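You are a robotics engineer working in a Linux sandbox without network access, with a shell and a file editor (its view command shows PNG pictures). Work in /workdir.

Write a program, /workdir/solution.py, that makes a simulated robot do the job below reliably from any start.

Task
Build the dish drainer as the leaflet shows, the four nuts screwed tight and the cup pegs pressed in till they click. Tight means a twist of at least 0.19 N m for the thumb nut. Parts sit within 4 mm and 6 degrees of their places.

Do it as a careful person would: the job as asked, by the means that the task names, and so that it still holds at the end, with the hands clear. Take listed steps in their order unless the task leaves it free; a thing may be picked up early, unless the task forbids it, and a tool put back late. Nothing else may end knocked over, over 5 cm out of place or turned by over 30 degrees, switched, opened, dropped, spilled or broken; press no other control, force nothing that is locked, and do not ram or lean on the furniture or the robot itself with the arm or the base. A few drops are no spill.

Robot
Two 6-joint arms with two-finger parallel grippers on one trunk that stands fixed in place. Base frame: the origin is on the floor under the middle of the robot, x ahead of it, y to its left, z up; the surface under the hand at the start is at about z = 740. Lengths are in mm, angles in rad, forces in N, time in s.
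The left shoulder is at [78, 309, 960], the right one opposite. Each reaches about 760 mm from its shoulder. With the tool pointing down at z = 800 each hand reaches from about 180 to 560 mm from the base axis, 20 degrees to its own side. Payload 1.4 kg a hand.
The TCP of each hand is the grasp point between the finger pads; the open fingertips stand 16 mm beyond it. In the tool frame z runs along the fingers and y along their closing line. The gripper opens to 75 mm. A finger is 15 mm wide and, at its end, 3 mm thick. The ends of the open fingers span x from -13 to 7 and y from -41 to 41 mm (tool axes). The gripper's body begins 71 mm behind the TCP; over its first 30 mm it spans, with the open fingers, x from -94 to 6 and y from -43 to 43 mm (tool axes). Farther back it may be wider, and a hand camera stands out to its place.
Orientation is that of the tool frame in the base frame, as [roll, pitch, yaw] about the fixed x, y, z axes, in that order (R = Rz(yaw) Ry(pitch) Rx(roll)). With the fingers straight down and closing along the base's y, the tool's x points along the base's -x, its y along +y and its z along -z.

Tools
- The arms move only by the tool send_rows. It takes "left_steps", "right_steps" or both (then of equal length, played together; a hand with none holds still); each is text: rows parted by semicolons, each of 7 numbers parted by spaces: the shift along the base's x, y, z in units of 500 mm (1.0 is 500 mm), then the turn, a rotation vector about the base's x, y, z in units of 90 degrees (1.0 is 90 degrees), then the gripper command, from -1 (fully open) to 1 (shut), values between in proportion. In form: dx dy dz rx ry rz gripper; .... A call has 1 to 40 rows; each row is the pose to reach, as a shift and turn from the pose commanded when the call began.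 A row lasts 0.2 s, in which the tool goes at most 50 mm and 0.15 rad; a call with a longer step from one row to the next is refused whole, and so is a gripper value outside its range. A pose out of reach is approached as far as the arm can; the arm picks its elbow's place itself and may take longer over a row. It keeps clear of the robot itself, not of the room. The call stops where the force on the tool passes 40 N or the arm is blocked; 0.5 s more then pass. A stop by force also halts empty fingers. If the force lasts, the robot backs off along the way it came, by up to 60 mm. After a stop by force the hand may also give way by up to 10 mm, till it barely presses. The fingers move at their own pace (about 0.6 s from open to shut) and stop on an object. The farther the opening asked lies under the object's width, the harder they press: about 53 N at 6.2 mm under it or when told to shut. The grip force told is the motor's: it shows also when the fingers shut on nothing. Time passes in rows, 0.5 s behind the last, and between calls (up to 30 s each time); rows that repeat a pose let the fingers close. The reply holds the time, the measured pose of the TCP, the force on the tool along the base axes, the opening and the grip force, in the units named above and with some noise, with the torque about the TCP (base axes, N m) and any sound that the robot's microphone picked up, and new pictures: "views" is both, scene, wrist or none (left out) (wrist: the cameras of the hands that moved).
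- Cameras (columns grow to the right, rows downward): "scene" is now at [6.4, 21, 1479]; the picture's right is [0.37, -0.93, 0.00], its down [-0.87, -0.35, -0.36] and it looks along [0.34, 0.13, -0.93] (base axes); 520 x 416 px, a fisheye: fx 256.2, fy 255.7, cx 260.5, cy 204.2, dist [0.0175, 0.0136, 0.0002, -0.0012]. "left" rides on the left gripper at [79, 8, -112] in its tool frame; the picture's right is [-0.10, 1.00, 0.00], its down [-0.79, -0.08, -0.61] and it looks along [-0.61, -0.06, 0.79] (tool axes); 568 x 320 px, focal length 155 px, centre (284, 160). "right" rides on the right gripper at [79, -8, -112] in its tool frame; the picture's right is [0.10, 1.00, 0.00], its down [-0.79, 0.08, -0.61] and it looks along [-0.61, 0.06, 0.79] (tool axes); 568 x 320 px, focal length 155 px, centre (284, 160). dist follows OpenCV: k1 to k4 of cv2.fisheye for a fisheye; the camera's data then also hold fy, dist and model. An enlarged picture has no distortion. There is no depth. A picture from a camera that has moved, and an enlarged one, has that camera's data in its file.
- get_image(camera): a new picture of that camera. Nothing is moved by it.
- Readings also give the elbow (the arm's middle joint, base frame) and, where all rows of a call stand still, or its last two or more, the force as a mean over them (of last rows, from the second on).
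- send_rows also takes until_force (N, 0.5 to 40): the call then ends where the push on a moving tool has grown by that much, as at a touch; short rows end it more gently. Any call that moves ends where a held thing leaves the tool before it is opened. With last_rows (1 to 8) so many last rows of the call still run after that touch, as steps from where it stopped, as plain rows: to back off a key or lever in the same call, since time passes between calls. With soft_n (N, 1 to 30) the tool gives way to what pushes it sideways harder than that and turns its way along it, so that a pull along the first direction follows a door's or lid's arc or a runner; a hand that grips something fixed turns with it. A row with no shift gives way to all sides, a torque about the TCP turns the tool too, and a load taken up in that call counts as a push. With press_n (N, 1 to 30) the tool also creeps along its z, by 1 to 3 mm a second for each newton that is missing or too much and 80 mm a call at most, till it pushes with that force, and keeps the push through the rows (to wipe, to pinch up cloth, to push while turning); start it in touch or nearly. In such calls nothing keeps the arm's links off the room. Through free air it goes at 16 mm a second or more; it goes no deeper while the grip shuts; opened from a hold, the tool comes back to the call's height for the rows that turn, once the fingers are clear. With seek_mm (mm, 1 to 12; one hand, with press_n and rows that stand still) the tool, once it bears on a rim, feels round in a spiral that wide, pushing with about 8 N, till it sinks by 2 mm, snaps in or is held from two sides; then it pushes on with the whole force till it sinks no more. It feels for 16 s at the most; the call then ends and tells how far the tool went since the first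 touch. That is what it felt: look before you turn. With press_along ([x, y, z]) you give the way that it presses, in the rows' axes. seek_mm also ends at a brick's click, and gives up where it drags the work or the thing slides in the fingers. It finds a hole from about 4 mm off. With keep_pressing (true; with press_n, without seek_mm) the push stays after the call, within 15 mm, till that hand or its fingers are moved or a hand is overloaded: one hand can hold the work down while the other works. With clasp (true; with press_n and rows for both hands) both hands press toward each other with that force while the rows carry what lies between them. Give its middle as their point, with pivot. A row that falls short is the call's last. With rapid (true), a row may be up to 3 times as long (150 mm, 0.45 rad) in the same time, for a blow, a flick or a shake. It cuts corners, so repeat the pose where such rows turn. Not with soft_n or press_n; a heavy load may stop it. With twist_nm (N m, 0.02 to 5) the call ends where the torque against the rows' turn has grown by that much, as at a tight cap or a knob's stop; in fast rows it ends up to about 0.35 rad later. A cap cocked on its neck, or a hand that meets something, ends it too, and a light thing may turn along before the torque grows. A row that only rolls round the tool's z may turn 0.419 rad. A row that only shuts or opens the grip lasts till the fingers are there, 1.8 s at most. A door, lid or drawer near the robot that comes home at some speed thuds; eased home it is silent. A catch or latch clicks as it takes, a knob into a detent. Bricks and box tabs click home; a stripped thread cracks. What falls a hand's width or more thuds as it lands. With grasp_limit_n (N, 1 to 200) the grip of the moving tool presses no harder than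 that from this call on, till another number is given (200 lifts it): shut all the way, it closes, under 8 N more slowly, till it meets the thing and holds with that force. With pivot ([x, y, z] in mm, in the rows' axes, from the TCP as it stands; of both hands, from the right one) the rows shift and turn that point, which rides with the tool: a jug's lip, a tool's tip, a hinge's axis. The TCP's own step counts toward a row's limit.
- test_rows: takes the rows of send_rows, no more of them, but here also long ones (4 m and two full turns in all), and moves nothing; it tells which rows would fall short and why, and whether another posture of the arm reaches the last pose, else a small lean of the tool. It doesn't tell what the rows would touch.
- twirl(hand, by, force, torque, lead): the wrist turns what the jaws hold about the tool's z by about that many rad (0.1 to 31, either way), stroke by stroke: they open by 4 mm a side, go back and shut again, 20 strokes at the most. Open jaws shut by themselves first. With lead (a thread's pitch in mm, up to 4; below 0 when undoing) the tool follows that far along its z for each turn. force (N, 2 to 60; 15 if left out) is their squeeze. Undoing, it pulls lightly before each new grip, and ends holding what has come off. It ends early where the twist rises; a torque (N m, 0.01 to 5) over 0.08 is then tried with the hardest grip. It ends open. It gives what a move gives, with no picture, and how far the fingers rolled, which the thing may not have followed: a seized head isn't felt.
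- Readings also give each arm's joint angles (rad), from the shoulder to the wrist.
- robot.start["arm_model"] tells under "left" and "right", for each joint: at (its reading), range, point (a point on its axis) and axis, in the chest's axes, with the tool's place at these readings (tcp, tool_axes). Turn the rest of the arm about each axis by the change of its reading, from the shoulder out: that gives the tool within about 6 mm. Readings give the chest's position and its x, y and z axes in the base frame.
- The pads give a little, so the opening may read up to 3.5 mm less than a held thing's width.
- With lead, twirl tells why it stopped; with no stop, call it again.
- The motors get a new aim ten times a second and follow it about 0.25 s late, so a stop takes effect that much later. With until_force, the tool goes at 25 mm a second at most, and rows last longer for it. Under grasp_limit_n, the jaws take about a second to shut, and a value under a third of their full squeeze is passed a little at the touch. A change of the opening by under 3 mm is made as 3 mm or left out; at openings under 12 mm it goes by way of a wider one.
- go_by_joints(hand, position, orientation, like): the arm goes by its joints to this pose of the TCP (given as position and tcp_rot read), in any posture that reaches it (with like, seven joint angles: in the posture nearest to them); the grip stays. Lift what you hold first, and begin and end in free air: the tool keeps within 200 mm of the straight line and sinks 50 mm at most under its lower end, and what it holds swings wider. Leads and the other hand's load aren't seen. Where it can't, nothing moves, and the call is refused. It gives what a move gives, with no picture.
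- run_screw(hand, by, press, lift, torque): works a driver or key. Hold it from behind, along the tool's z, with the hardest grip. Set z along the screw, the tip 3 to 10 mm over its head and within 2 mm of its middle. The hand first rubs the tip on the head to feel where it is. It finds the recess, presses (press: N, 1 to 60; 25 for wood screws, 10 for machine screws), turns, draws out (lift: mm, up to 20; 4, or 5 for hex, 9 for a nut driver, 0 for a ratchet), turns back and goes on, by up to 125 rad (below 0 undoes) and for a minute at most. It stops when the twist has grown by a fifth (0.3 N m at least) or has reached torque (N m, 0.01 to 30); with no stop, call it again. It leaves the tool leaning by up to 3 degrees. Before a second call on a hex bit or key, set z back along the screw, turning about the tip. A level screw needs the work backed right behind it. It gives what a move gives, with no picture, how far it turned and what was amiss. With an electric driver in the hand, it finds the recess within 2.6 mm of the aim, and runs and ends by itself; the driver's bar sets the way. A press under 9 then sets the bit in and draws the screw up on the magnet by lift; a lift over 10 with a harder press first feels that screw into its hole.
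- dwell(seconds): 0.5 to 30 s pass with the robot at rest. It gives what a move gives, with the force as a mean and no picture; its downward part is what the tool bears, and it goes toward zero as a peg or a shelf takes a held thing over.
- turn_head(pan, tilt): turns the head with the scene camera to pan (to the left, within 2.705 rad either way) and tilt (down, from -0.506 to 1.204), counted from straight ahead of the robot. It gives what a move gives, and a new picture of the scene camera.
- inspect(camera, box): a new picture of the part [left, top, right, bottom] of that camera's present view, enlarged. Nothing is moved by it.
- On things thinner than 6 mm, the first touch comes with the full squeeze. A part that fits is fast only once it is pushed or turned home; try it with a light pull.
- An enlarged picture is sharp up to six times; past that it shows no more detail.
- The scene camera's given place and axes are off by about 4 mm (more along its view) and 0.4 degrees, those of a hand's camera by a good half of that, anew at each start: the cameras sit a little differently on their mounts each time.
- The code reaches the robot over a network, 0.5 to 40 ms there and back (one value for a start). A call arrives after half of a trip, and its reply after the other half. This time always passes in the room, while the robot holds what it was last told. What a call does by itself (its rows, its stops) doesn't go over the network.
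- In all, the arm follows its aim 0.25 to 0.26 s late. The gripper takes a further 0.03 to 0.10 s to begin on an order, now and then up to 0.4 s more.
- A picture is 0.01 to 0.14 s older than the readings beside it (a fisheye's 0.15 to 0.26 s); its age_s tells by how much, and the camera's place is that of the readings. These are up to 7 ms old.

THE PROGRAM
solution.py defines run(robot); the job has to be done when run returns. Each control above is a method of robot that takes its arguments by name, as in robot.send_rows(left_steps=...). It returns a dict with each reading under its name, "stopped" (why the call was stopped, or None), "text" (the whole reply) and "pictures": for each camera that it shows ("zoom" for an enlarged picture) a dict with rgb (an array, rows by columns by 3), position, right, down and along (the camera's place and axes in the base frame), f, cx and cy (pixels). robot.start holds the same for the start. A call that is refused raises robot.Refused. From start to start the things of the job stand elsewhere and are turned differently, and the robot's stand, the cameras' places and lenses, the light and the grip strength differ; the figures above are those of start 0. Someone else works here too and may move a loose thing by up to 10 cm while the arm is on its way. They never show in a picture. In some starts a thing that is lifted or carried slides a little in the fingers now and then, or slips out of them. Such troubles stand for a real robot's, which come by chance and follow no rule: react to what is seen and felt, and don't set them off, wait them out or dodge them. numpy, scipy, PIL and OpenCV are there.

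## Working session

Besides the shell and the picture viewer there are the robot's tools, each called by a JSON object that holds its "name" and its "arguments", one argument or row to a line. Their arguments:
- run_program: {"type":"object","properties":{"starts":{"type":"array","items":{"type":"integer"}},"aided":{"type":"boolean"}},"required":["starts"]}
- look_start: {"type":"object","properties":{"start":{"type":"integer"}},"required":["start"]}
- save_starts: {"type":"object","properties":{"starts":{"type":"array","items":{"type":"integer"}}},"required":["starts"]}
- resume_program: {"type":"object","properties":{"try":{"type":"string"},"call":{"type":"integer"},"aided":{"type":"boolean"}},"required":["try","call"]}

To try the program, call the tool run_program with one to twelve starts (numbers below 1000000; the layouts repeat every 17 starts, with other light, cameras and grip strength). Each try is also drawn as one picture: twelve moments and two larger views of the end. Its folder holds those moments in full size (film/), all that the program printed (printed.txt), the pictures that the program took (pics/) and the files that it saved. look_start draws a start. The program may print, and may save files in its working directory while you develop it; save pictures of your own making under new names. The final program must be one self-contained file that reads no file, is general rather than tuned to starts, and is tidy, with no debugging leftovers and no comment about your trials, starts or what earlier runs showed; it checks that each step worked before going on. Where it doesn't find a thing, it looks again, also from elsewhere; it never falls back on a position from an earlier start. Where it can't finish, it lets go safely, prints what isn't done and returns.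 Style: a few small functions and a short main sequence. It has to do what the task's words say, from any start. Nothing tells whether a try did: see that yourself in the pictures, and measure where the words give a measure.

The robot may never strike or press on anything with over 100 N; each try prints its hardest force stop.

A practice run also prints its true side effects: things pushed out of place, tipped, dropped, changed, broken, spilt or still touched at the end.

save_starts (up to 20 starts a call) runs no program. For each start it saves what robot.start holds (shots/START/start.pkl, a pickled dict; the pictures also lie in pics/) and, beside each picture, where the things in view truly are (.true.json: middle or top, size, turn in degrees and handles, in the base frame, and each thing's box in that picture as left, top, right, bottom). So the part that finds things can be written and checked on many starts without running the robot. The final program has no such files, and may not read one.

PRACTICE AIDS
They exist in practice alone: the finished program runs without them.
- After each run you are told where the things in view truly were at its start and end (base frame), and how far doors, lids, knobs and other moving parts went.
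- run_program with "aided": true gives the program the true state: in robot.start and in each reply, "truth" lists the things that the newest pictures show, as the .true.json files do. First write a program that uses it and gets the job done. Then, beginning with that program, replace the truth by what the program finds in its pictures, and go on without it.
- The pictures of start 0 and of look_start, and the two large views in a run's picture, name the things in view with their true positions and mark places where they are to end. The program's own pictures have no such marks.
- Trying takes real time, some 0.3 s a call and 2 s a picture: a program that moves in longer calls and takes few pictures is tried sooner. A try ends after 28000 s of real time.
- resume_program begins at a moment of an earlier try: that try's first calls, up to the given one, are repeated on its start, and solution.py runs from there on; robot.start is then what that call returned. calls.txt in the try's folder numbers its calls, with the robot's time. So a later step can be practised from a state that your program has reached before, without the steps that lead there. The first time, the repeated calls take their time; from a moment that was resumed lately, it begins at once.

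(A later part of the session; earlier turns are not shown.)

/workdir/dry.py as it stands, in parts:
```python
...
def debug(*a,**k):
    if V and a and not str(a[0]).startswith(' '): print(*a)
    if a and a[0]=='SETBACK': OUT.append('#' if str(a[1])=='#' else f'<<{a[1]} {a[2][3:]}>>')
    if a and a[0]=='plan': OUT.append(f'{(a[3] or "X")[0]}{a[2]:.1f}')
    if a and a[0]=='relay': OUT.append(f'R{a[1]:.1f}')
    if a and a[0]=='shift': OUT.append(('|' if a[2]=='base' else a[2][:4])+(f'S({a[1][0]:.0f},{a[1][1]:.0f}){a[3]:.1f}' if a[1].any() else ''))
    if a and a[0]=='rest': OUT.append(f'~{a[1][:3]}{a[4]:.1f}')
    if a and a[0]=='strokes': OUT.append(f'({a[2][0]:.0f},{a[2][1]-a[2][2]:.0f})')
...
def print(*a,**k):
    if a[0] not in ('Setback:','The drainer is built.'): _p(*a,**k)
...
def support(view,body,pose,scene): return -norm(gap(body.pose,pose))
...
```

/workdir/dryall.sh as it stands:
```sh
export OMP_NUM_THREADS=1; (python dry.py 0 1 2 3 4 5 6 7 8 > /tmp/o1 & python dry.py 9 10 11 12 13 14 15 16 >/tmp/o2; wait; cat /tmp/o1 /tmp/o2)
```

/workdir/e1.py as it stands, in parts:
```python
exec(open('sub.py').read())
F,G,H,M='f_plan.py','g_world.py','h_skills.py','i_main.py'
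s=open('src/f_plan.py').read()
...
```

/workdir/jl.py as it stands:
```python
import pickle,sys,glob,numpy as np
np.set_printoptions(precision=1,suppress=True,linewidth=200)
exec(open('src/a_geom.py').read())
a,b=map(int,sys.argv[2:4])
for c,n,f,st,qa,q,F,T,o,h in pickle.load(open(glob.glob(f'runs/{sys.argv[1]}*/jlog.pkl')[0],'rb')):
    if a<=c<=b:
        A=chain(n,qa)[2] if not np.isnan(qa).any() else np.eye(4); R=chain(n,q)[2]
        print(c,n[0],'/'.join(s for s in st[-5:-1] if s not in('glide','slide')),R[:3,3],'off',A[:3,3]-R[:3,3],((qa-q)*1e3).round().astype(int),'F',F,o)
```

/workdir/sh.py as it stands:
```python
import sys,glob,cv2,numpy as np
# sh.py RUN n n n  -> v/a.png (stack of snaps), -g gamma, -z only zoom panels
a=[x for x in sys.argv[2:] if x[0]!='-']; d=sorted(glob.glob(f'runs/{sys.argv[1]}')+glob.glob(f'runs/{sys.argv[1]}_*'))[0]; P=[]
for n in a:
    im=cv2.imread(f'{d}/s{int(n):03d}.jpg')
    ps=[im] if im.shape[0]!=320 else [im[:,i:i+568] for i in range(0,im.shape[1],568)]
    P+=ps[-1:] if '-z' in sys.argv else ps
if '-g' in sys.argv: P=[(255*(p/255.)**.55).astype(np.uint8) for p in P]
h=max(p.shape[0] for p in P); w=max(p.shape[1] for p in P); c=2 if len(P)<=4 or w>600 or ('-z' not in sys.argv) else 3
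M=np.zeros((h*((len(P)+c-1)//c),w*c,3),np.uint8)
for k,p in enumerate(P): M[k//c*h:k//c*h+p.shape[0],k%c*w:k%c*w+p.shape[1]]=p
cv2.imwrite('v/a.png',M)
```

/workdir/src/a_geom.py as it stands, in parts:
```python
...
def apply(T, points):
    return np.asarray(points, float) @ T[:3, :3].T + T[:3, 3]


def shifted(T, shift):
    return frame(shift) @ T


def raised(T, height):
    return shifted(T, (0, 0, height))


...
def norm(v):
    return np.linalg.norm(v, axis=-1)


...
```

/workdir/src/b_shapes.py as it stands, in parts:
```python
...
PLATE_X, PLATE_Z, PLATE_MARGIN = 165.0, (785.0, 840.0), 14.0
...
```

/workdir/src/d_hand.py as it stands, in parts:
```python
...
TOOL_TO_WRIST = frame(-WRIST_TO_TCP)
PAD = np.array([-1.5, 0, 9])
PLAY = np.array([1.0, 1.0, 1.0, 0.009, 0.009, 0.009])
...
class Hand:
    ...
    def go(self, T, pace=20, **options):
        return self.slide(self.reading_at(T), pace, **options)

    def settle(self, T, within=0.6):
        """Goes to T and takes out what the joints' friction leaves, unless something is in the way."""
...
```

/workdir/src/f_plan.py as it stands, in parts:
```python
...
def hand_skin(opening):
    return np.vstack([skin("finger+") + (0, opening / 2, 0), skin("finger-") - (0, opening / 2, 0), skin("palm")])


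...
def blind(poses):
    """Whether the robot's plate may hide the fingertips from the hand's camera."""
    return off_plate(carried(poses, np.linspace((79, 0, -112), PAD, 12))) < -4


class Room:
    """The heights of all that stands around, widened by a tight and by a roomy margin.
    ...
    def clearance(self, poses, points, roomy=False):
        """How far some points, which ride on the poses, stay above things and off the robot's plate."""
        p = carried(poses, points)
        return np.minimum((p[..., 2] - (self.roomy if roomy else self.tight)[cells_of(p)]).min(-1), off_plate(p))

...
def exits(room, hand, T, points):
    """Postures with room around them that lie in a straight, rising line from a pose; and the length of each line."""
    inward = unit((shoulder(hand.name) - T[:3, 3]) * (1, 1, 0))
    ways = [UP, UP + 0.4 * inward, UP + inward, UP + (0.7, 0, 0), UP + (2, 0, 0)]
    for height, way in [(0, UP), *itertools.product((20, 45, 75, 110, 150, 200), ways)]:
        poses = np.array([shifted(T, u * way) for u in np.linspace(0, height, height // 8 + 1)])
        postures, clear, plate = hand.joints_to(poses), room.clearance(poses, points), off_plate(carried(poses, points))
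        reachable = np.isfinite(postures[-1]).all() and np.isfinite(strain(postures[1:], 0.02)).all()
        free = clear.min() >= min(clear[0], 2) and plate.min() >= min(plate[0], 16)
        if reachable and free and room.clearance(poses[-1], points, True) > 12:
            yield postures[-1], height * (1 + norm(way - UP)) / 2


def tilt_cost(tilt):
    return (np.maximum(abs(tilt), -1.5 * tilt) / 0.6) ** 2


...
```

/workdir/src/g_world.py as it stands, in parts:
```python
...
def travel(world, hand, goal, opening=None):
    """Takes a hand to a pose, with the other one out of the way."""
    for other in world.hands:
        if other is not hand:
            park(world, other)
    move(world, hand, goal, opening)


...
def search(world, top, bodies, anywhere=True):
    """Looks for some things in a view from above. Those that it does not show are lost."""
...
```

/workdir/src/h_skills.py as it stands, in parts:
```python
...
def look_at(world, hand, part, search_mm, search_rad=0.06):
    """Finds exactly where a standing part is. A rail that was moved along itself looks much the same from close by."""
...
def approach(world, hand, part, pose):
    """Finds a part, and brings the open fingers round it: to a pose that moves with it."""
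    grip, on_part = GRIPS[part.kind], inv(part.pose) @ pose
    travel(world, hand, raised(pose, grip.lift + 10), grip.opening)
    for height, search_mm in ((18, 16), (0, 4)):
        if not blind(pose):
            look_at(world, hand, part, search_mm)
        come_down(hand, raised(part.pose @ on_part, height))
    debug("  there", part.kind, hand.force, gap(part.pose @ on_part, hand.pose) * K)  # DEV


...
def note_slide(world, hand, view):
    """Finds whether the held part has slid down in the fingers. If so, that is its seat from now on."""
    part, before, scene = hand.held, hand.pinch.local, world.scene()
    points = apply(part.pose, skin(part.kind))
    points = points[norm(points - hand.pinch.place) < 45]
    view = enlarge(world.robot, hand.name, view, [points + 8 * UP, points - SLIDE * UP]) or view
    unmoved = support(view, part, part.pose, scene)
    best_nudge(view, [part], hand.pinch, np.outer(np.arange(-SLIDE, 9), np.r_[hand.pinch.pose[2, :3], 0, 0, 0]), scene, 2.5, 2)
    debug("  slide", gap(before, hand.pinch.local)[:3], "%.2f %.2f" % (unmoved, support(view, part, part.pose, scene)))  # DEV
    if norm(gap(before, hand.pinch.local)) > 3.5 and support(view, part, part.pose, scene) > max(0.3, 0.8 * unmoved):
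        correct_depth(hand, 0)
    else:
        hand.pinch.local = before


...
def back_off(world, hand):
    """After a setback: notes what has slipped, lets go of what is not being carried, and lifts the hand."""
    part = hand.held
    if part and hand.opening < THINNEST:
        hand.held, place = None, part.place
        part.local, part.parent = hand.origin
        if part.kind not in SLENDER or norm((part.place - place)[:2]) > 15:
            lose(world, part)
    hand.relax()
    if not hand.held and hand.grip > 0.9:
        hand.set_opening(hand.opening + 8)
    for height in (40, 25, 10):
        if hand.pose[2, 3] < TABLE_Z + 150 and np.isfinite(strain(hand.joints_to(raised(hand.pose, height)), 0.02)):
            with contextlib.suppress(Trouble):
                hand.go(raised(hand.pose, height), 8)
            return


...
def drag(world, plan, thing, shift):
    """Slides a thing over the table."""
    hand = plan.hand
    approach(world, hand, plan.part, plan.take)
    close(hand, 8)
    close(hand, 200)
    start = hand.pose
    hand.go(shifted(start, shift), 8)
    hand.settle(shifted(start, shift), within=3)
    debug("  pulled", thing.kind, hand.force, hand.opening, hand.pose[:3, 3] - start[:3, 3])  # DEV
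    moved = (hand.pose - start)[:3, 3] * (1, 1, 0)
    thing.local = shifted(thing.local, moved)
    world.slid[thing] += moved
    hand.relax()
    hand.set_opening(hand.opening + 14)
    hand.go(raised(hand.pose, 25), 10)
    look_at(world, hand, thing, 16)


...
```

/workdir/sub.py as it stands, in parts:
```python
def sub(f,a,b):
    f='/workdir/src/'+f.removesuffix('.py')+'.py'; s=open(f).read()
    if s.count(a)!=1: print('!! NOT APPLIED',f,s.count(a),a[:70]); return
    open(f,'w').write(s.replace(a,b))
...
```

```bash
cd /workdir && for s in 111 118; do grep -n -E "(find|check) hoop holder|plan (low|tall)|shift .*holder|pulled hoop|TRUE (hoop holder|(low|tall) hoop stand.*tilt [0-9]+ $)" runs/054_start$s/debug.txt | cut -c1-110; echo; done; python sh.py 054_start111 121
```

```text
2:find hoop holder 0.48 [ 357.2 -192.6  740. ]
61:check hoop holder 0.41 [ 357.2 -192.6  740. ]
112:check hoop holder 0.4 [ 357.2 -192.6  740. ]
417:plan tall hoop 1.1818461303638457 right [ 378.1 -193.3  745. ] [-85.   38.    8.8]
420:  TRUE tall hoop stand [ 0.8  1.1 -0.2] tilt 0 
423:  TRUE tall hoop stand [ 1.   1.4 -0.2] tilt 0 
468:plan tall hoop 0.8430732797357097 right [ 458.8 -191.1  745. ] [-51.   38.    8.8]
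471:  TRUE tall hoop stand [ 2.6 -4.1 -0.1] tilt 0 
474:  TRUE tall hoop stand [ 2.6 -2.1 -0.1] tilt 0 
500:plan tall hoop 0.43956653954042096 right [ 418.7 -194.1  745. ] [-17.   38.    8.8]
503:  TRUE tall hoop stand [ 1.4 -1.7 -0.1] tilt 0 
506:  TRUE tall hoop stand [ 1.7 -1.1 -0.1] tilt 0 
535:plan low hoop 2.709615949940752 right [ 249.5 -189.2  745. ] [17.  38.   8.8]
538:  TRUE low hoop stand [ 3.2 -3.4  0.5] tilt 0 
541:  TRUE low hoop stand [ 2.8 -3.3  0.4] tilt 0 
567:plan low hoop 0.004048342085065535 right [ 293.1 -191.5  745. ] [51.  38.   8.8]
570:  TRUE low hoop stand [ 2.1 -3.3  0.5] tilt 0 
573:  TRUE low hoop stand [ 2.4 -3.4  0.4] tilt 0 
599:plan low hoop 0.0 right [ 334.9 -192.4  745. ] [85.  38.   8.8]
602:  TRUE low hoop stand [-19.9  -3.8  -0.5] tilt 2 
608:find hoop holder 0.46 [ 386.9 -195.9  740. ]
613:plan low hoop 0.0 right [ 365.9 -195.6  745. ] [85.  38.   8.8]
616:  TRUE low hoop stand [ 2.7 -3.9 -0.5] tilt 2 
619:  TRUE low hoop stand [ 1.2 -2.1 -0.5] tilt 2 

2:find hoop holder 0.58 [ 363.6 -318.7  740. ]
80:check hoop holder 0.54 [ 363.6 -318.7  740. ]
101:check hoop holder 0.54 [ 363.6 -318.7  740. ]
402:shift [ -3.7 -93.5  -0. ] hoop holder 0.0
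405:  TRUE tall hoop stand [-9.  -5.2 -0.1] tilt 0 
408:  TRUE tall hoop stand [-9.4 -7.  -0.2] tilt 0 
410:  pulled hoop holder [-0.5  5.4  8.2] 11.2 [ -4.2 -92.2   0.3]
594:check hoop holder 0.45 [ 358.5 -410.1  740. ]
618:shift [ 4.2 67.8  0. ] hoop holder 0.0
621:  TRUE tall hoop stand [-11.6  -6.7  -0.3] tilt 0 
624:  TRUE tall hoop stand [-11.1  -4.8  -0.4] tilt 0 
626:  pulled hoop holder [ 0.3 -4.6  7.4] 11.2 [ 4.9 67.6  0.5]
631:plan tall hoop 0.1273299272236542 right [ 385.1 -344.9  744.4] [-85.   38.    8.8]
634:  TRUE tall hoop stand [-12.6  -4.8  -0.5] tilt 1 
637:  TRUE tall hoop stand [-12.1  -5.1  -0.6] tilt 1 
663:plan tall hoop 0.08461594994075237 right [ 425.7 -347.7  744.4] [-51.   38.    8.8]
666:  TRUE tall hoop stand [-11.5  -6.3  -0.5] tilt 0 
669:  TRUE tall hoop stand [-11.8  -6.   -0.5] tilt 0 
695:plan tall hoop 0.001421910943398661 right [ 467.8 -349.5  744. ] [-17.   38.    8.8]
698:  TRUE tall hoop stand [-10.6  -5.4  -1. ] tilt 0 
701:  TRUE tall hoop stand [-11.   -3.6  -1. ] tilt 0 
730:plan low hoop 2.625 right [ 258.6 -341.1  746.1] [17.  38.   8.8]
733:  TRUE low hoop stand [-11.9  -2.9   1.5] tilt 0 
736:  TRUE low hoop stand [-12.3  -2.7   1.5] tilt 0 
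762:plan low hoop 0.0 right [ 299.5 -342.7  745.7] [51.  38.   8.8]
765:  TRUE low hoop stand [-12.5  -3.9   1.1] tilt 0 
768:  TRUE low hoop stand [-13.   -2.9   1.1] tilt 0 
794:plan low hoop 0.0 right [ 340.5 -344.1  745.2] [85.  38.   8.8]
797:  TRUE low hoop stand [-26.4  -5.8  -0.4] tilt 2 
800:check hoop holder 0.5 [ 395.9 -343.4  739.7]
808:plan low hoop 0.0 right [ 374.9 -343.6  744.9] [85.  38.   8.8]
811:  TRUE low hoop stand [-10.7  -2.9  -0.6] tilt 2 
814:  TRUE low hoop stand [-11.8  -3.   -0.6] tilt 2 
```

View /workdir/v/a.png

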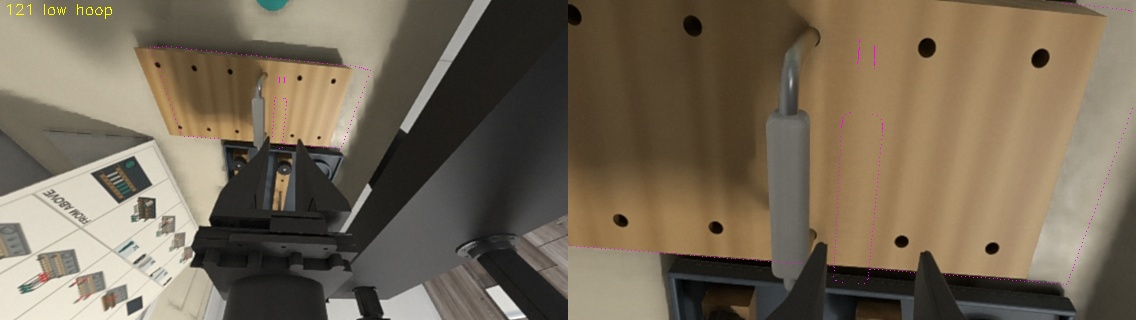

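```bash
cd /workdir && grep -n -A12 "plan low hoop 0.0040" runs/054_start111/debug.txt | grep -o "c[0-9]*\]" ; python jl.py 054_start111 1278 1292 | cut -c1-150
```

```text
c1283]
c1287]
c1302]
1279 r move/go [342.5 -23.2 903.4] off [-2.1  0.5  1.1] [ 4 -4  2  4 -1  2] F [2.4 2.6 0.8] 18.7
1280 r travel/move/swing [ 336.3 -195.5  895.5] off [-0.7  0.6  0.6] [ 2 -2  0  2 -1  4] F [-4.3 -3.4 -1.5] 25.8
1281 r move/go [ 296.  -197.2  876.2] off [0.1 1.7 0.1] [ 5  3 -4  0  1 11] F [ 3.2  0.2 -0.1] 25.8
1282 r approach/g/look_at/view [ 296.  -197.2  876.2] off [0.1 1.7 0.1] [ 5  3 -4  0  1 11] F [2.9 1.  0.7] 25.8
1284 r come_down/settle [ 293.4 -195.9  846.7] off [ 0.9  0.9 -0.3] [ 1  6 -6  1  1  2] F [ 0.5 -0.4  1.2] 25.8
1285 r take/approach/come_down/settle [ 294.5 -195.4  846. ] off [0.5 1.1 0.1] [ 3  4 -6  3  1  3] F [-4.  -2.9  0.8] 25.8
1286 r approach/g/look_at/view [ 294.6 -195.4  846. ] off [0.4 1.1 0.1] [ 3  4 -5  3  1  3] F [-1.6 -2.2 -0.4] 25.8
1288 r come_down/settle [ 295.3 -195.5  826.9] off [-1.1  0.5  0.6] [ 3  0 -3  8 -2 -1] F [-0.2  1.4  2.3] 25.8
1289 r take/approach/come_down/settle [ 294.9 -195.1  827. ] off [-1.6  0.5  1.1] [ 3 -2 -2  9 -2  1] F [-1.8 -1.   0.9] 25.8
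1290 r take/approach/come_down/settle [ 293.5 -195.2  827.7] off [-0.8  0.6  0.8] [ 2  1 -5  9 -2  2] F [ 3.9  1.3 -1.8] 25.8
1291 r take/approach/come_down/settle [ 293.6 -195.2  827.6] off [-0.3  0.8  0.8] [ 2  3 -7  9 -2  2] F [2.3 1.  0. ] 25.8
1292 r take/approach/come_down/settle [ 293.9 -195.6  827.6] off [-0.2  1.3  0.7] [ 3  4 -9 10 -2  1] F [-0.3 -0.3  0.3] 25.8
```

```bash
cd /workdir && python jl.py 054_start111 1293 1301 | cut -c1-150; cat sub.py mk.sh lib.py | head -80; cat dry.py | head -70
```

```text
1293 r carry/take/close/set_opening [ 294.  -195.7  827.6] off [-0.3  1.4  0.7] [ 3  4 -9 10 -2  3] F [ 0.5 -0.4  1.1] 11.9
1294 r add_part/carry/take/close [ 294.  -195.7  827.6] off [-0.3  1.4  0.7] [ 3  4 -9 10 -2  3] F [0.9 0.3 0. ] 11.9
1295 r add_part/carry/take/set_opening [ 294.3 -195.9  827.5] off [-0.6  1.6  0.8] [ 5  3 -8 10 -2  3] F [ 0.6 -0.7 -0.4] 11.2
1296 r take/go [ 294.3 -196.   862.1] off [-0.1  0.   1.6] [ 0 -3 -3  6  0  0] F [-0.3 -0.5 -1.7] 11.2
1297 r move/go [ 443.3 -194.1  935.6] off [-0.8 -0.4  0.9] [ 0 -3  2  2  1 -2] F [-3.9 -1.  -0.8] 11.2
1298 r travel/move/swing [366.  -28.4 891.7] off [0.6 0.2 0.4] [-2  0 -2  0 -3  4] F [-1.1 -0.9  0.6] 11.2
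1299 r move/go [373.4 -22.8 872.1] off [-0.8 -0.  -0. ] [-1 -6 11 -7 -3  6] F [-4.1 -2.5 -1.1] 11.2
1300 r line_up/g/sight/view [373.4 -22.7 872.1] off [-0.8 -0.1 -0. ] [ 0 -5  9 -5 -2  6] F [-4.1 -3.  -0.4] 11.2
def sub(f,a,b):
    f='/workdir/src/'+f.removesuffix('.py')+'.py'; s=open(f).read()
    if s.count(a)!=1: print('!! NOT APPLIED',f,s.count(a),a[:70]); return
    open(f,'w').write(s.replace(a,b))
def redef(f,name,new):
    """replace a whole top-level def (or method, if name starts with '.')"""
    import re
    f='/workdir/src/'+f.removesuffix('.py')+'.py'; s=open(f).read()
    pat=(r'^    def %s\(.*?(?=^    def |^    @|^\S|\Z)'%name[1:]) if name[0]=='.' else (r'^def %s\(.*?(?=^[^\s)]|\Z)'%name)
    m=re.search(pat,s,re.S|re.M)
    if not m: print('!! NO DEF',name); return
    tail=re.search(r'\n*\Z',m[0])[0]
    open(f,'w').write(s[:m.start()]+(new.strip('\n')+tail if new else '')+s[m.end():])
#!/bin/bash
# mk.sh [RUN CHECKPOINT] : dev build (src/*.py + dev3.py), optionally resuming from a pickled world
( cat src/[a-z]_*.py; cat dev3.py; if [ -n "$1" ]; then echo "def resumed(robot):
    world=restore(robot,'$1','$2'); ${3:-_run(robot,world)}"; fi ) > solution.py
import glob, pickle, os
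for _f in sorted(glob.glob('/workdir/src/[a-z]_*.py')):
    exec(compile(open(_f).read(),_f,'exec'))
from PIL import Image
np.set_printoptions(precision=2,suppress=True,linewidth=170)
def load(run):
    return pickle.load(open(glob.glob(f'/workdir/runs/{run}*')[0]+'/log.pkl','rb'))
def readpose(r,h): return frame(r[h+'_position'],Rotation.from_euler('xyz',r[h+'_tcp_rot']).as_matrix())
def overlay(view,bodies,scene=None,scale=2,allo=False,edges=None):
    im=cv2.resize(view.rgb,None,fx=scale,fy=scale,interpolation=cv2.INTER_CUBIC)
    def dots(px,col):
        for p in px:
            x,y=((p+0.5)*scale-0.5).round().astype(int)
            if 0<=x<im.shape[1] and 0<=y<im.shape[0]: im[y,x]=col; 
    for b in bodies:
        if allo:
            for s in b.solids:
                old=s.traced; s.traced=True
            P,_,_=outline(b,view,2.0); px,d=view.project(P); dots(px[d>20],(255,0,255))
        else:
            e=Edges(b,view,scene or bodies,1.5); dots(e.pixels(),(255,0,255))
    return im
def grid(ims,cols,out):
    h=max(i.shape[0] for i in ims);w=max(i.shape[1] for i in ims)
    M=np.zeros((h*((len(ims)+cols-1)//cols),w*cols,3),np.uint8)
    for k,i in enumerate(ims): M[(k//cols)*h:(k//cols)*h+i.shape[0],(k%cols)*w:(k%cols)*w+i.shape[1]]=i
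    Image.fromarray(M).save(out)
def hand_bodies(T,opening):
    tool=Body('palm',T)
    return [tool,Body('finger+',frame((0,opening/2,0)),tool),Body('finger-',frame((0,-opening/2,0)),tool)]
def truth_scene(things):
    out=[]
    for t in things:
        k={'drainer base':'base','drainer rail':'rail','cutlery pot':'pot','pot divider':'divider','thumb nut':'nut','cup peg':'peg'}.get(t['name'],t['name'])
        out.append(Body(k,frame((*t['centre'][:2],t['foot_top_z'][0]),rz(np.radians(t['yaw'])))))
    return out
import sys, json
def debug(*a,**k): pass
def snap(*a,**k): pass
for _c in (Body,Solid,Hand,World): setattr(sys.modules['__main__'],_c.__name__,_c)
def picture(d,n):
    f=glob.glob(f'{d}/pics/{n:03d}_*.png')[0]; p=json.load(open(f[:-3]+'json')); p['rgb']=np.array(Image.open(f).convert('RGB')); return p
import sys,time,traceback
exec(open('lib.py').read())
D=pickle.load(open('v/surveys.pkl','rb')); START=load('021')[0][2]; K=np.ones(6); OUT=[]
V='-v' in sys.argv; FAULT=float(os.environ.get('FAULT',0)); RNG=np.random.default_rng(int(os.environ.get('SEED',0)))
def debug(*a,**k):
    if V and a and not str(a[0]).startswith(' '): print(*a)
    if a and a[0]=='SETBACK': OUT.append('#' if str(a[1])=='#' else f'<<{a[1]} {a[2][3:]}>>')
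    if a and a[0]=='plan': OUT.append(f'{(a[3] or "X")[0]}{a[2]:.1f}')
    if a and a[0]=='relay': OUT.append(f'R{a[1]:.1f}')
    if a and a[0]=='shift': OUT.append(('|' if a[2]=='base' else a[2][:4])+(f'S({a[1][0]:.0f},{a[1][1]:.0f}){a[3]:.1f}' if a[1].any() else ''))
    if a and a[0]=='rest': OUT.append(f'~{a[1][:3]}{a[4]:.1f}')
    if a and a[0]=='strokes': OUT.append(f'({a[2][0]:.0f},{a[2][1]-a[2][2]:.0f})')
def snap(*a): pass
_p=print
def print(*a,**k):
    if a[0] not in ('Setback:','The drainer is built.'): _p(*a,**k)
def checkpoint(*a): pass
class Fake:
    Refused=KeyError
    start=START
def send(self,aims,**o):
    A=[self.aim]+list(aims)
    for a,b in zip(A,A[1:]): assert norm(gap(a,b)[:3])<50 and norm(gap(a,b)[3:])<.15,gap(a,b)
    self.aim=T=aims[-1]; n=self.name; q=joints_for(n,T); assert np.isfinite(q).all()
    w=(1-self.grip)*37.5
    if w<1: w=GRIPS[self.held.kind].width-1 if self.held else 25
    Fake.rows+=len(aims)
    return self.note({n+'_position':T[:3,3],n+'_tcp_rot':Rotation.from_matrix(T[:3,:3]).as_euler('xyz'),n+'_opening':w,n+'_contact_force':[0,0,0],n+'_torque':[0,0,1],n+'_joint angles':np.insert(q,2,0),'stopped':'twist' if 'twist_nm' in o else None,'text':'heard: snap'})
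Hand.send=send
def look(world,hand,view,traced,*a):
    if RNG.random()<FAULT: raise Trouble('#')
    return {b:1 for b in traced}
def best_nudge(*a,**k): pass
def note_slide(*a): pass
def support(view,body,pose,scene): return -norm(gap(body.pose,pose))
Hand.view=lambda s:None
def survey(world):
    for h in world.hands: park(world,h)
    if world.table.any() and FAULT: return
    if world.table.any():
        H=Room(world).heights-TABLE_Z; im=np.dstack([np.clip(H*2+60*(H>0),0,255)]*3).astype(np.uint8); im[...,0]=np.where(world.table&(H==0),120,im[...,0])
        cv2.imwrite(f'v/dry{L}.png',im[30:,100:650]); raise SystemError('again')
    for b,T in zip(world.kit,D[L][0]): b.local=T
    world.lost=set(); P,H,rgb,C,f,c=D[L]; map_table(world,View(dict(rgb=rgb,f=f,cx=c[0]+.5,cy=c[1]+.5),Body('camera',C)))
CALLS=[0]
def calibrate_camera(*a): pass
def calibrate_arm(world,hand):
    hand.sightings=[0]*7
    for p in viewpoints(world,hand,world.base.place,7,(160,220)): travel(world,hand,p)
def lower(hand,floor,*a):
    hand.go(raised(hand.pose,floor-hand.held.place[2])); return 0
for L in [int(a) for a in sys.argv[1:] if a!='-v'] or range(17):
    OUT.clear(); Fake.rows=0; t=time.time()
    try: run(Fake())
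    except Exception as e: OUT.append('FAIL '+str(e)+' @'+'>'.join(f.name for f in traceback.extract_tb(e.__traceback__)[2:]))
    print(L,f'{time.time()-t:.0f}s {Fake.rows*.2:.0f}s',*OUT,flush=True) if not FAULT else print(L,OUT.count('#'),*[o for o in OUT if '<<' in o or 'FAIL' in o],flush=True)
```

```bash
cd /workdir && cat > x2.py <<'E'
exec(open('sub.py').read())
sub('f_plan.py','np.linspace(0, height, height // 8 + 1)','np.linspace(0, height, int(height * norm(way) / 5) + 1)')
sub('h_skills.py','support(view, part, part.pose, scene) > max(0.3, 0.8 * unmoved):','1 - support(view, part, part.pose, scene) < 0.65 * (1 - unmoved):')
sub('f_plan.py','np.linspace((79, 0, -112), PAD, 12)','np.linspace(EYE, PAD, 12)')
sub('d_hand.py','PAD = np.array([-1.5, 0, 9])','PAD, EYE = np.array([-1.5, 0, 9]), np.array([79, 0, -112])')
sub('f_plan.py','''def tilt_cost(tilt):''','''def vantage(room, pose, opening):
    """A pose with room around it, turned like a blind one, that has the camera ahead of the robot's plate."""
    poses = np.array([shifted(pose, (PLATE_X + 15 - apply(pose, EYE)[0], 0, z)) for z in range(30, 200, 15)])
    return poses[(room.clearance(poses, hand_skin(opening), True) > 12).argmax()]


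def tilt_cost(tilt):''')
sub('h_skills.py','''    travel(world, hand, raised(pose, grip.lift + 10), grip.opening)
    for height''','''    if blind(pose):
        travel(world, hand, vantage(Room(world), pose, grip.opening), grip.opening)
        look_at(world, hand, part, 16)
    travel(world, hand, raised(part.pose @ on_part, grip.lift + 10), grip.opening)
    for height''')
sub('h_skills.py','''    hand.go(shifted(start, shift), 8)
    hand.settle(shifted(start, shift), within=3)
''','''    with contextlib.suppress(Trouble):
        hand.go(shifted(start, shift), 8)
        hand.settle(shifted(start, shift), within=3)
''')
E
python x2.py; time bash dryall.sh
```

```text
0 28s 1022s ~nut0.4 ~nut0.8 |S(-140,-20)1.6 l0.3 l0.1 | l0.0 (0,156) r0.0 (0,156) r0.5 (0,120) r1.5 (10,156) | r0.1 r0.0 r0.0 | r2.6 r0.0 r0.0 | l0.0 l0.0 l0.0 | r0.0 | r0.9
1 30s 995s ~nut0.6 ~nut0.5 |S(-160,0)0.9 l0.4 l0.1 | l0.0 (0,156) r0.0 (0,156) r0.0 (0,132) r1.5 (10,156) | r0.1 r0.0 r0.3 | r2.6 r0.0 r0.0 | l0.0 l0.0 l0.0 | r0.7 | r0.0
2 28s 998s ~nut0.3 ~nut0.5 |S(-160,-50)0.1 l0.4 l0.0 | r0.0 (0,96) l0.0 (10,156) l0.0 (0,156) r0.2 (0,120) | r1.7 r2.3 Xinf R1.7 hoopS(-62,2)0.0 r0.6 hoopS(38,-2)0.0 | r2.7 r0.1 r0.0 | l0.0 l0.2 l0.7 | r0.0 | r0.0
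3 28s 951s ~nut0.6 |S(-110,20)0.2 l0.6 l1.6 | r0.0 (0,156) r0.0 (0,156) r0.4 (20,96) r0.8 (35,96) | Xinf R2.0 hoopS(-33,3)0.0 r1.8 Xinf R3.2 ~div0.3 hoopS(-62,6)0.0 r0.7 Xinf R1.2 hoopS(-62,6)0.0 r0.2 hoopS(133,-15)0.0 | r2.6 r0.0 r0.0 | l0.7 l0.3 l0.0 | r0.0 | r0.3
4 27s 996s ~nut0.4 ~nut0.7 ~nut0.8 |S(-190,-10)0.0 l0.0 l0.0 | r0.0 (0,144) l0.0 (0,156) l0.0 (0,156) l0.0 (0,144) | r1.5 r1.0 r1.0 | r2.7 r0.1 r0.0 | l0.0 l0.0 l0.0 | r0.0 | r0.0
5 26s 965s ~nut1.0 |S(-150,-40)0.0 l0.1 l1.0 | l0.0 (0,156) l0.0 (0,156) l0.3 (0,120) l0.7 (0,108) | r1.0 r1.2 Xinf R1.5 hoopS(-62,-0)0.0 r0.5 hoopS(38,0)0.0 | r2.7 r0.0 r0.0 | l0.0 l0.0 l0.1 | r0.0 | r0.0
6 26s 1002s ~nut0.5 ~nut0.9 ~nut0.9 |S(-150,-10)0.0 l0.0 l0.0 | l0.0 (0,156) l0.0 (0,156) l0.0 (0,156) l0.2 (0,156) | r0.0 r0.0 r0.0 | r0.1 r0.0 r2.6 | l0.7 l0.3 l0.0 | r1.1 | r1.1
7 26s 1004s ~nut0.6 ~nut0.5 |S(-80,-10)0.0 l0.5 l0.1 | l0.0 (10,156) l0.0 (0,156) r0.0 (0,96) l1.1 (0,120) | r0.4 r0.1 r0.1 | r2.6 r0.0 r0.0 | l0.0 l0.0 l0.0 | r0.0 | r0.0
8 27s 1049s ~pot0.6 ~nut0.9 |S(-140,-20)0.7 l0.0 l0.0 | r0.0 (0,120) r0.0 (0,144) l0.0 (0,156) l0.0 (0,156) | r2.9 r2.5 r4.0 R1.5 hoopS(-33,1)0.0 r1.3 | r2.8 r0.1 r0.0 | l0.0 l0.2 l0.7 | l0.0 | r0.0
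9 29s 974s |S(-30,-20)inf l0.0 l0.0 | r0.0 (0,156) l0.0 (0,156) r0.2 (0,156) l3.1 (0,156) | l1.5 r1.6 r0.6 | r2.8 r0.1 r0.0 | l0.0 l0.0 l0.0 | r0.0 | r0.0
10 29s 991s ~nut0.6 ~nut0.8 |S(-140,-10)0.0 l0.4 l0.1 | l0.0 (10,156) r0.0 (0,144) l0.0 (0,156) r1.1 (0,132) | r1.0 r0.6 r0.9 | r2.7 r0.1 r0.0 | l0.0 l0.0 l0.0 | r3.1 | r0.0
11 30s 1049s ~nut0.3 ~nut0.3 |S(-130,10)0.0 l0.1 l0.0 | r0.0 (0,156) r0.0 (0,156) r0.0 (0,156) l0.0 (0,156) | Xinf R0.7 hoopS(-23,24)0.0 r0.5 Xinf R2.6 ~div0.8 hoopS(-62,0)0.0 r0.1 r1.4 hoopS(65,-11)0.0 | r2.6 r0.0 r0.0 | l0.0 l0.0 l0.0 | r1.1 | r0.0
12 27s 1036s ~nut0.3 ~nut1.0 ~nut0.7 |S(-140,10)0.4 l0.2 l0.0 | r0.0 (0,156) l0.0 (0,156) r0.2 (0,132) l0.6 (0,144) | r0.2 r0.1 r0.1 | r2.6 r0.0 r0.0 | l0.0 l0.0 l0.3 | r0.0 | r0.0
13 23s 943s |S(-110,10)1.0 l0.0 l0.0 | l0.0 (0,156) r0.0 (0,156) r0.2 (0,156) r1.2 (0,156) | r1.8 r1.0 r0.9 | r2.7 r0.0 r0.0 | l0.0 l0.0 l0.0 | r0.4 | r0.0
14 30s 1025s ~nut2.0 ~nut2.6 ~nut3.5 |S(-140,20)0.1 l1.2 l0.3 | l0.0 (0,156) l0.2 (10,156) l1.0 (0,156) l5.1 (10,144) | r1.0 r1.7 Xinf R1.6 hoopS(-62,3)0.0 r0.6 hoopS(38,-3)0.0 | r3.0 r0.1 r0.1 | l0.0 l0.0 l0.0 | r1.5 | Xinf R11.5 r0.8
15 26s 953s ~nut0.5 ~nut0.5 |S(-110,30)0.1 l0.3 l0.0 | r0.0 (0,156) r0.0 (0,156) l0.7 (35,108) l1.1 (28,72) | r2.0 r1.7 Xinf R1.5 hoopS(-62,0)0.0 r0.5 hoopS(38,-0)0.0 | r2.7 r0.0 r0.0 | l0.4 l0.0 l0.5 | r1.2 | r0.8
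16 29s 1071s ~div0.5 ~nut0.4 |S(-110,20)0.7 l0.1 l0.1 | r0.0 (0,156) l0.0 (0,156) r0.9 (0,156) Xinf R2.7 hoopS(62,-2)0.0 r1.7 (0,156) hoopS(-38,2)0.0 | r0.3 r0.1 r0.1 | r2.6 r0.0 r0.0 | l0.0 l0.0 l0.0 | r0.0 | l0.3
real	4m4.936s
user	7m42.571s
sys	0m2.586s
```

```bash
cd /workdir && ls runs/053_start93/film runs/054_start110/film; grep -n -E "left the tool" -A14 runs/053_start93/debug.txt | sed -n 16,50p | cut -c1-140; grep -n -E "left the tool" -A22 runs/054_start110/debug.txt | cut -c1-140
```

```text
runs/053_start93/film:
00_0s.png
01_87s.png
02_188s.png
03_444s.png
04_771s.png
05_1059s.png
06_1467s.png
07_2014s.png
08_2476s.png
09_2659s.png
10_2673s.png
11_2685s.png

runs/054_start110/film:
00_0s.png
01_114s.png
02_299s.png
03_664s.png
04_1020s.png
05_1575s.png
06_2164s.png
07_2804s.png
08_3398s.png
09_4054s.png
10_4695s.png
11_5073s.png
--
440:STOPPED stopped in row 6 (left hand): the held thing left the tool; the commanded pose is now the measured one
441-SETBACK the tall hoop is not in the left hand ['<lambda>', 'build', 'do_step', 'add_part', 'carry', 'give', 'travel', 'move', 'go', 'sli
442-check base 0.74 [353.4  95.  740. ]
443-check hoop holder 0.5 [ 472.2 -145.3  740. ]
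444-check peg holder 0.66 [538.7 449.1 740. ]
445-check divider 0.84 [ 414.8 -289.4  740. ]
446-check pot 0.68 [362.  429.7 740. ]
447-   [s87 c1046]
448-CHECKPOINT tall_hoop 1046
449-shift [0. 0. 0.] base inf
450-CHECKPOINT tall_hoop3 1046
451-plan tall hoop 3.6583379639429987 right [ 535.2 -147.8  745. ] [-85.   38.    8.8]
452-  look {'tall hoop': 0.89, 'hoop holder': 0.64} wrist:[-1.7 -0.1 -1.8 -5.  -3.1  2.3] hoop holder:[-0.8  5.3  0.   0.   0.  -9.1] tall h
453-   [s88 c1052]
454-  TRUE tall hoop stand [-6.1 -2.2 -0.4] tilt 0 
872:STOPPED stopped in row 4 (left hand): the held thing left the tool; the commanded pose is now the measured one
873-SETBACK the pot is not in the left hand ['<lambda>', 'build', 'do_step', 'add_part', 'carry', 'give', 'travel', 'move', 'go', 'slide', '
874-check base 0.37 [350.  87. 740.]
875-check hoop holder 0.81 [ 454.4 -139.7  740. ]
876-check peg holder 0.68 [540.5 447.7 740. ]
877-check divider 0.85 [ 425.7 -299.5  740. ]
878-find pot 0.13 [721.8  -4.7 740. ]
879-   [s174 c1693]
880-find pot 0.08 [174.4 -36.8 740. ]
881-   [s175 c1698]
882-find pot 0.11 [206.4 107.9 740. ]
883-   [s176 c1707]
884-find pot 0.22 [ 219.7 -124.   740. ]
885-   [s177 c1715]
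886-find pot 0.17 [197.9 356.7 740. ]
887-   [s178 c1722]
888-find pot 0.11 [ 289.5 -124.2  740. ]
889-   [s179 c1731]
890-find pot 0.27 [671.1  35.5 740. ]
891-   [s180 c1739]
892-find pot 0.05 [ 418.1 -297.2  740. ]
893-   [s181 c1745]
894-find pot 0.21 [175.7 258.2 740. ]
```

```bash
cd /workdir && python - <<'E'
import cv2,numpy as np
a=cv2.imread('runs/053_start93/s087.jpg'); b=cv2.imread('runs/054_start110/s174.jpg'); print(a.shape)
a=cv2.resize(a[170:400,330:580],None,fx=2.4,fy=2.4); b=cv2.resize(b[200:430,60:310],None,fx=2.4,fy=2.4)
cv2.imwrite('v/a.png',np.hstack([a,b]))
E
grep -n -E "SETBACK|\[s(9[0-9]|1[0-9][0-9]) " runs/053_start93/debug.txt | sed -n 1,60p | cut -c1-70 | tr '\n' ' '
```

```text
(450, 750, 3)
42:SETBACK the pot is not in the left hand ['<lambda>', 'build', 'do_s 441:SETBACK the tall hoop is not in the left hand ['<lambda>', 'build' 462:   [s90 c1070] 466:   [s91 c1074] 470:   [s92 c1078] 476:   [s93 c1094] 480:   [s94 c1102] 487:   [s95 c1107] 490:   [s96 c1111] 493:SETBACK something is in the way of the right hand ['<lambda>', 'bu 499:   [s97 c1128] 507:   [s98 c1134] 510:   [s99 c1140] 513:SETBACK something is in the way of the right hand ['<lambda>', 'bu 519:   [s100 c1157] 527:   [s101 c1163] 530:   [s102 c1170] 533:SETBACK something is in the way of the right hand ['<lambda>', 'bu 539:   [s103 c1187] 547:   [s104 c1193] 550:   [s105 c1196] 555:   [s106 c1213] 559:   [s107 c1218] 562:   [s108 c1224] 568:   [s109 c1240] 572:   [s110 c1244] 576:   [s111 c1248] 582:   [s112 c1262] 586:   [s113 c1270] 589:SETBACK no tall hoop is to be found ['<lambda>', 'build', 'do_step 595:   [s114 c1285] 599:SETBACK no tall hoop is to be found ['<lambda>', 'build', 'do_step 605:   [s115 c1296] 609:SETBACK no tall hoop is to be found ['<lambda>', 'build',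 'do_step 615:   [s116 c1307] 619:SETBACK no tall hoop is to be found ['<lambda>', 'build', 'do_step 625:   [s117 c1318] 629:SETBACK no tall hoop is to be found ['<lambda>', 'build', 'do_step 635:   [s118 c1329] 639:SETBACK no tall hoop is to be found ['<lambda>', 'build', 'do_step 645:   [s119 c1340] 649:SETBACK no tall hoop is to be found ['<lambda>', 'build', 'do_step 
```

View /workdir/v/a.png

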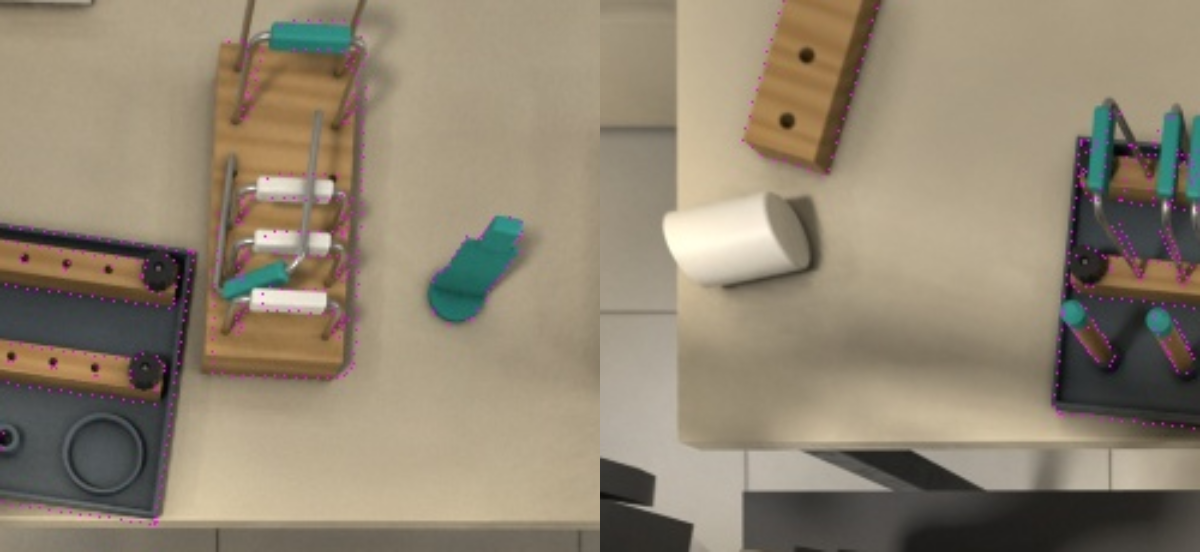

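```bash
cd /workdir && python - <<'E'
import cv2,numpy as np,re
P=[]
for r in ['052_start66','052_start56','043_start38','043_start39','043_start36','054_start113']:
    t=open(f'runs/{r}/debug.txt').read(); i=t.index('left the tool'); m=re.search(r'\[s(\d+)',t[i:]); 
    print(r,re.sub(r'\s+',' ',t[i:i+330]))
    if m:
        a=cv2.imread(f'runs/{r}/s{int(m[1]):03d}.jpg')
        if a.shape[0]==450: P.append(cv2.resize(a[150:420,350:620],None,fx=1.5,fy=1.5))
while len(P)<6: P.append(P[0]*0)
cv2.imwrite('v/a.png',np.vstack([np.hstack(P[:3]),np.hstack(P[3:])]))
E
```

```text
052_start66 left the tool; the commanded pose is now the measured one SETBACK the tall hoop is not in the right hand ['<lambda>', 'build', 'do_step', 'add_part', 'carry', 'take', 'go', 'slide', 'glide', '_logged', 'send'] 1317 check base 0.47 [388.3 -17.9 740. ] check hoop holder 0.3 [ 489. -192.5 740. ] check peg holder 0.61 [537.8 405.2
052_start56 left the tool; the commanded pose is now the measured one SETBACK the tall hoop is not in the right hand ['<lambda>', 'build', 'do_step', 'add_part', 'carry', 'take', 'go', 'slide', 'glide', '_logged', 'send'] 1004 check base 0.66 [387.3 26.3 740. ] check hoop holder 0.4 [ 477.4 -194.3 740. ] check peg holder 0.61 [489.2 434.6
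043_start38 left the tool; the commanded pose is now the measured one SETBACK the tall hoop is not in the right hand ['<lambda>', 'build', 'add_part', 'carry', 'take', 'go', 'slide', 'glide', '_logged', 'send'] 1111 check base 0.58 [350.7 47.8 740. ] check hoop holder 0.29 [ 428.4 -185.2 740. ] check peg holder 0.74 [402.2 407.1 740. ] ch
043_start39 left the tool; the commanded pose is now the measured one SETBACK the tall hoop is not in the right hand ['<lambda>', 'build', 'add_part', 'carry', 'give', 'travel', 'move', 'swing', 'glide', '_logged', 'send'] 1295 check base 0.43 [363.6 16.4 740. ] check hoop holder 0.02 [ 470.3 -208.3 740. ] check peg holder 0.59 [496.1 433
043_start36 left the tool; the commanded pose is now the measured one HEARD ['heard: thud'] SETBACK the tall hoop is not in the right hand ['<lambda>', 'build', 'add_part', 'carry', 'take', 'go', 'slide', 'glide', '_logged', 'send'] 1020 check base 0.62 [399.1 10.5 740. ] check hoop holder 0.39 [ 487.6 -216.4 740. ] check peg holder 0.5 [
054_start113 left the tool; the commanded pose is now the measured one SETBACK the tall hoop is not in the right hand ['<lambda>', 'build', 'do_step', 'add_part', 'carry', 'take', 'go', 'slide', 'glide', '_logged', 'send'] 1229 check base 0.5 [343.6 -27.7 740. ] check hoop holder 0.49 [ 423.8 -345.1 740. ] check peg holder 0.68 [484.4 333.1
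```

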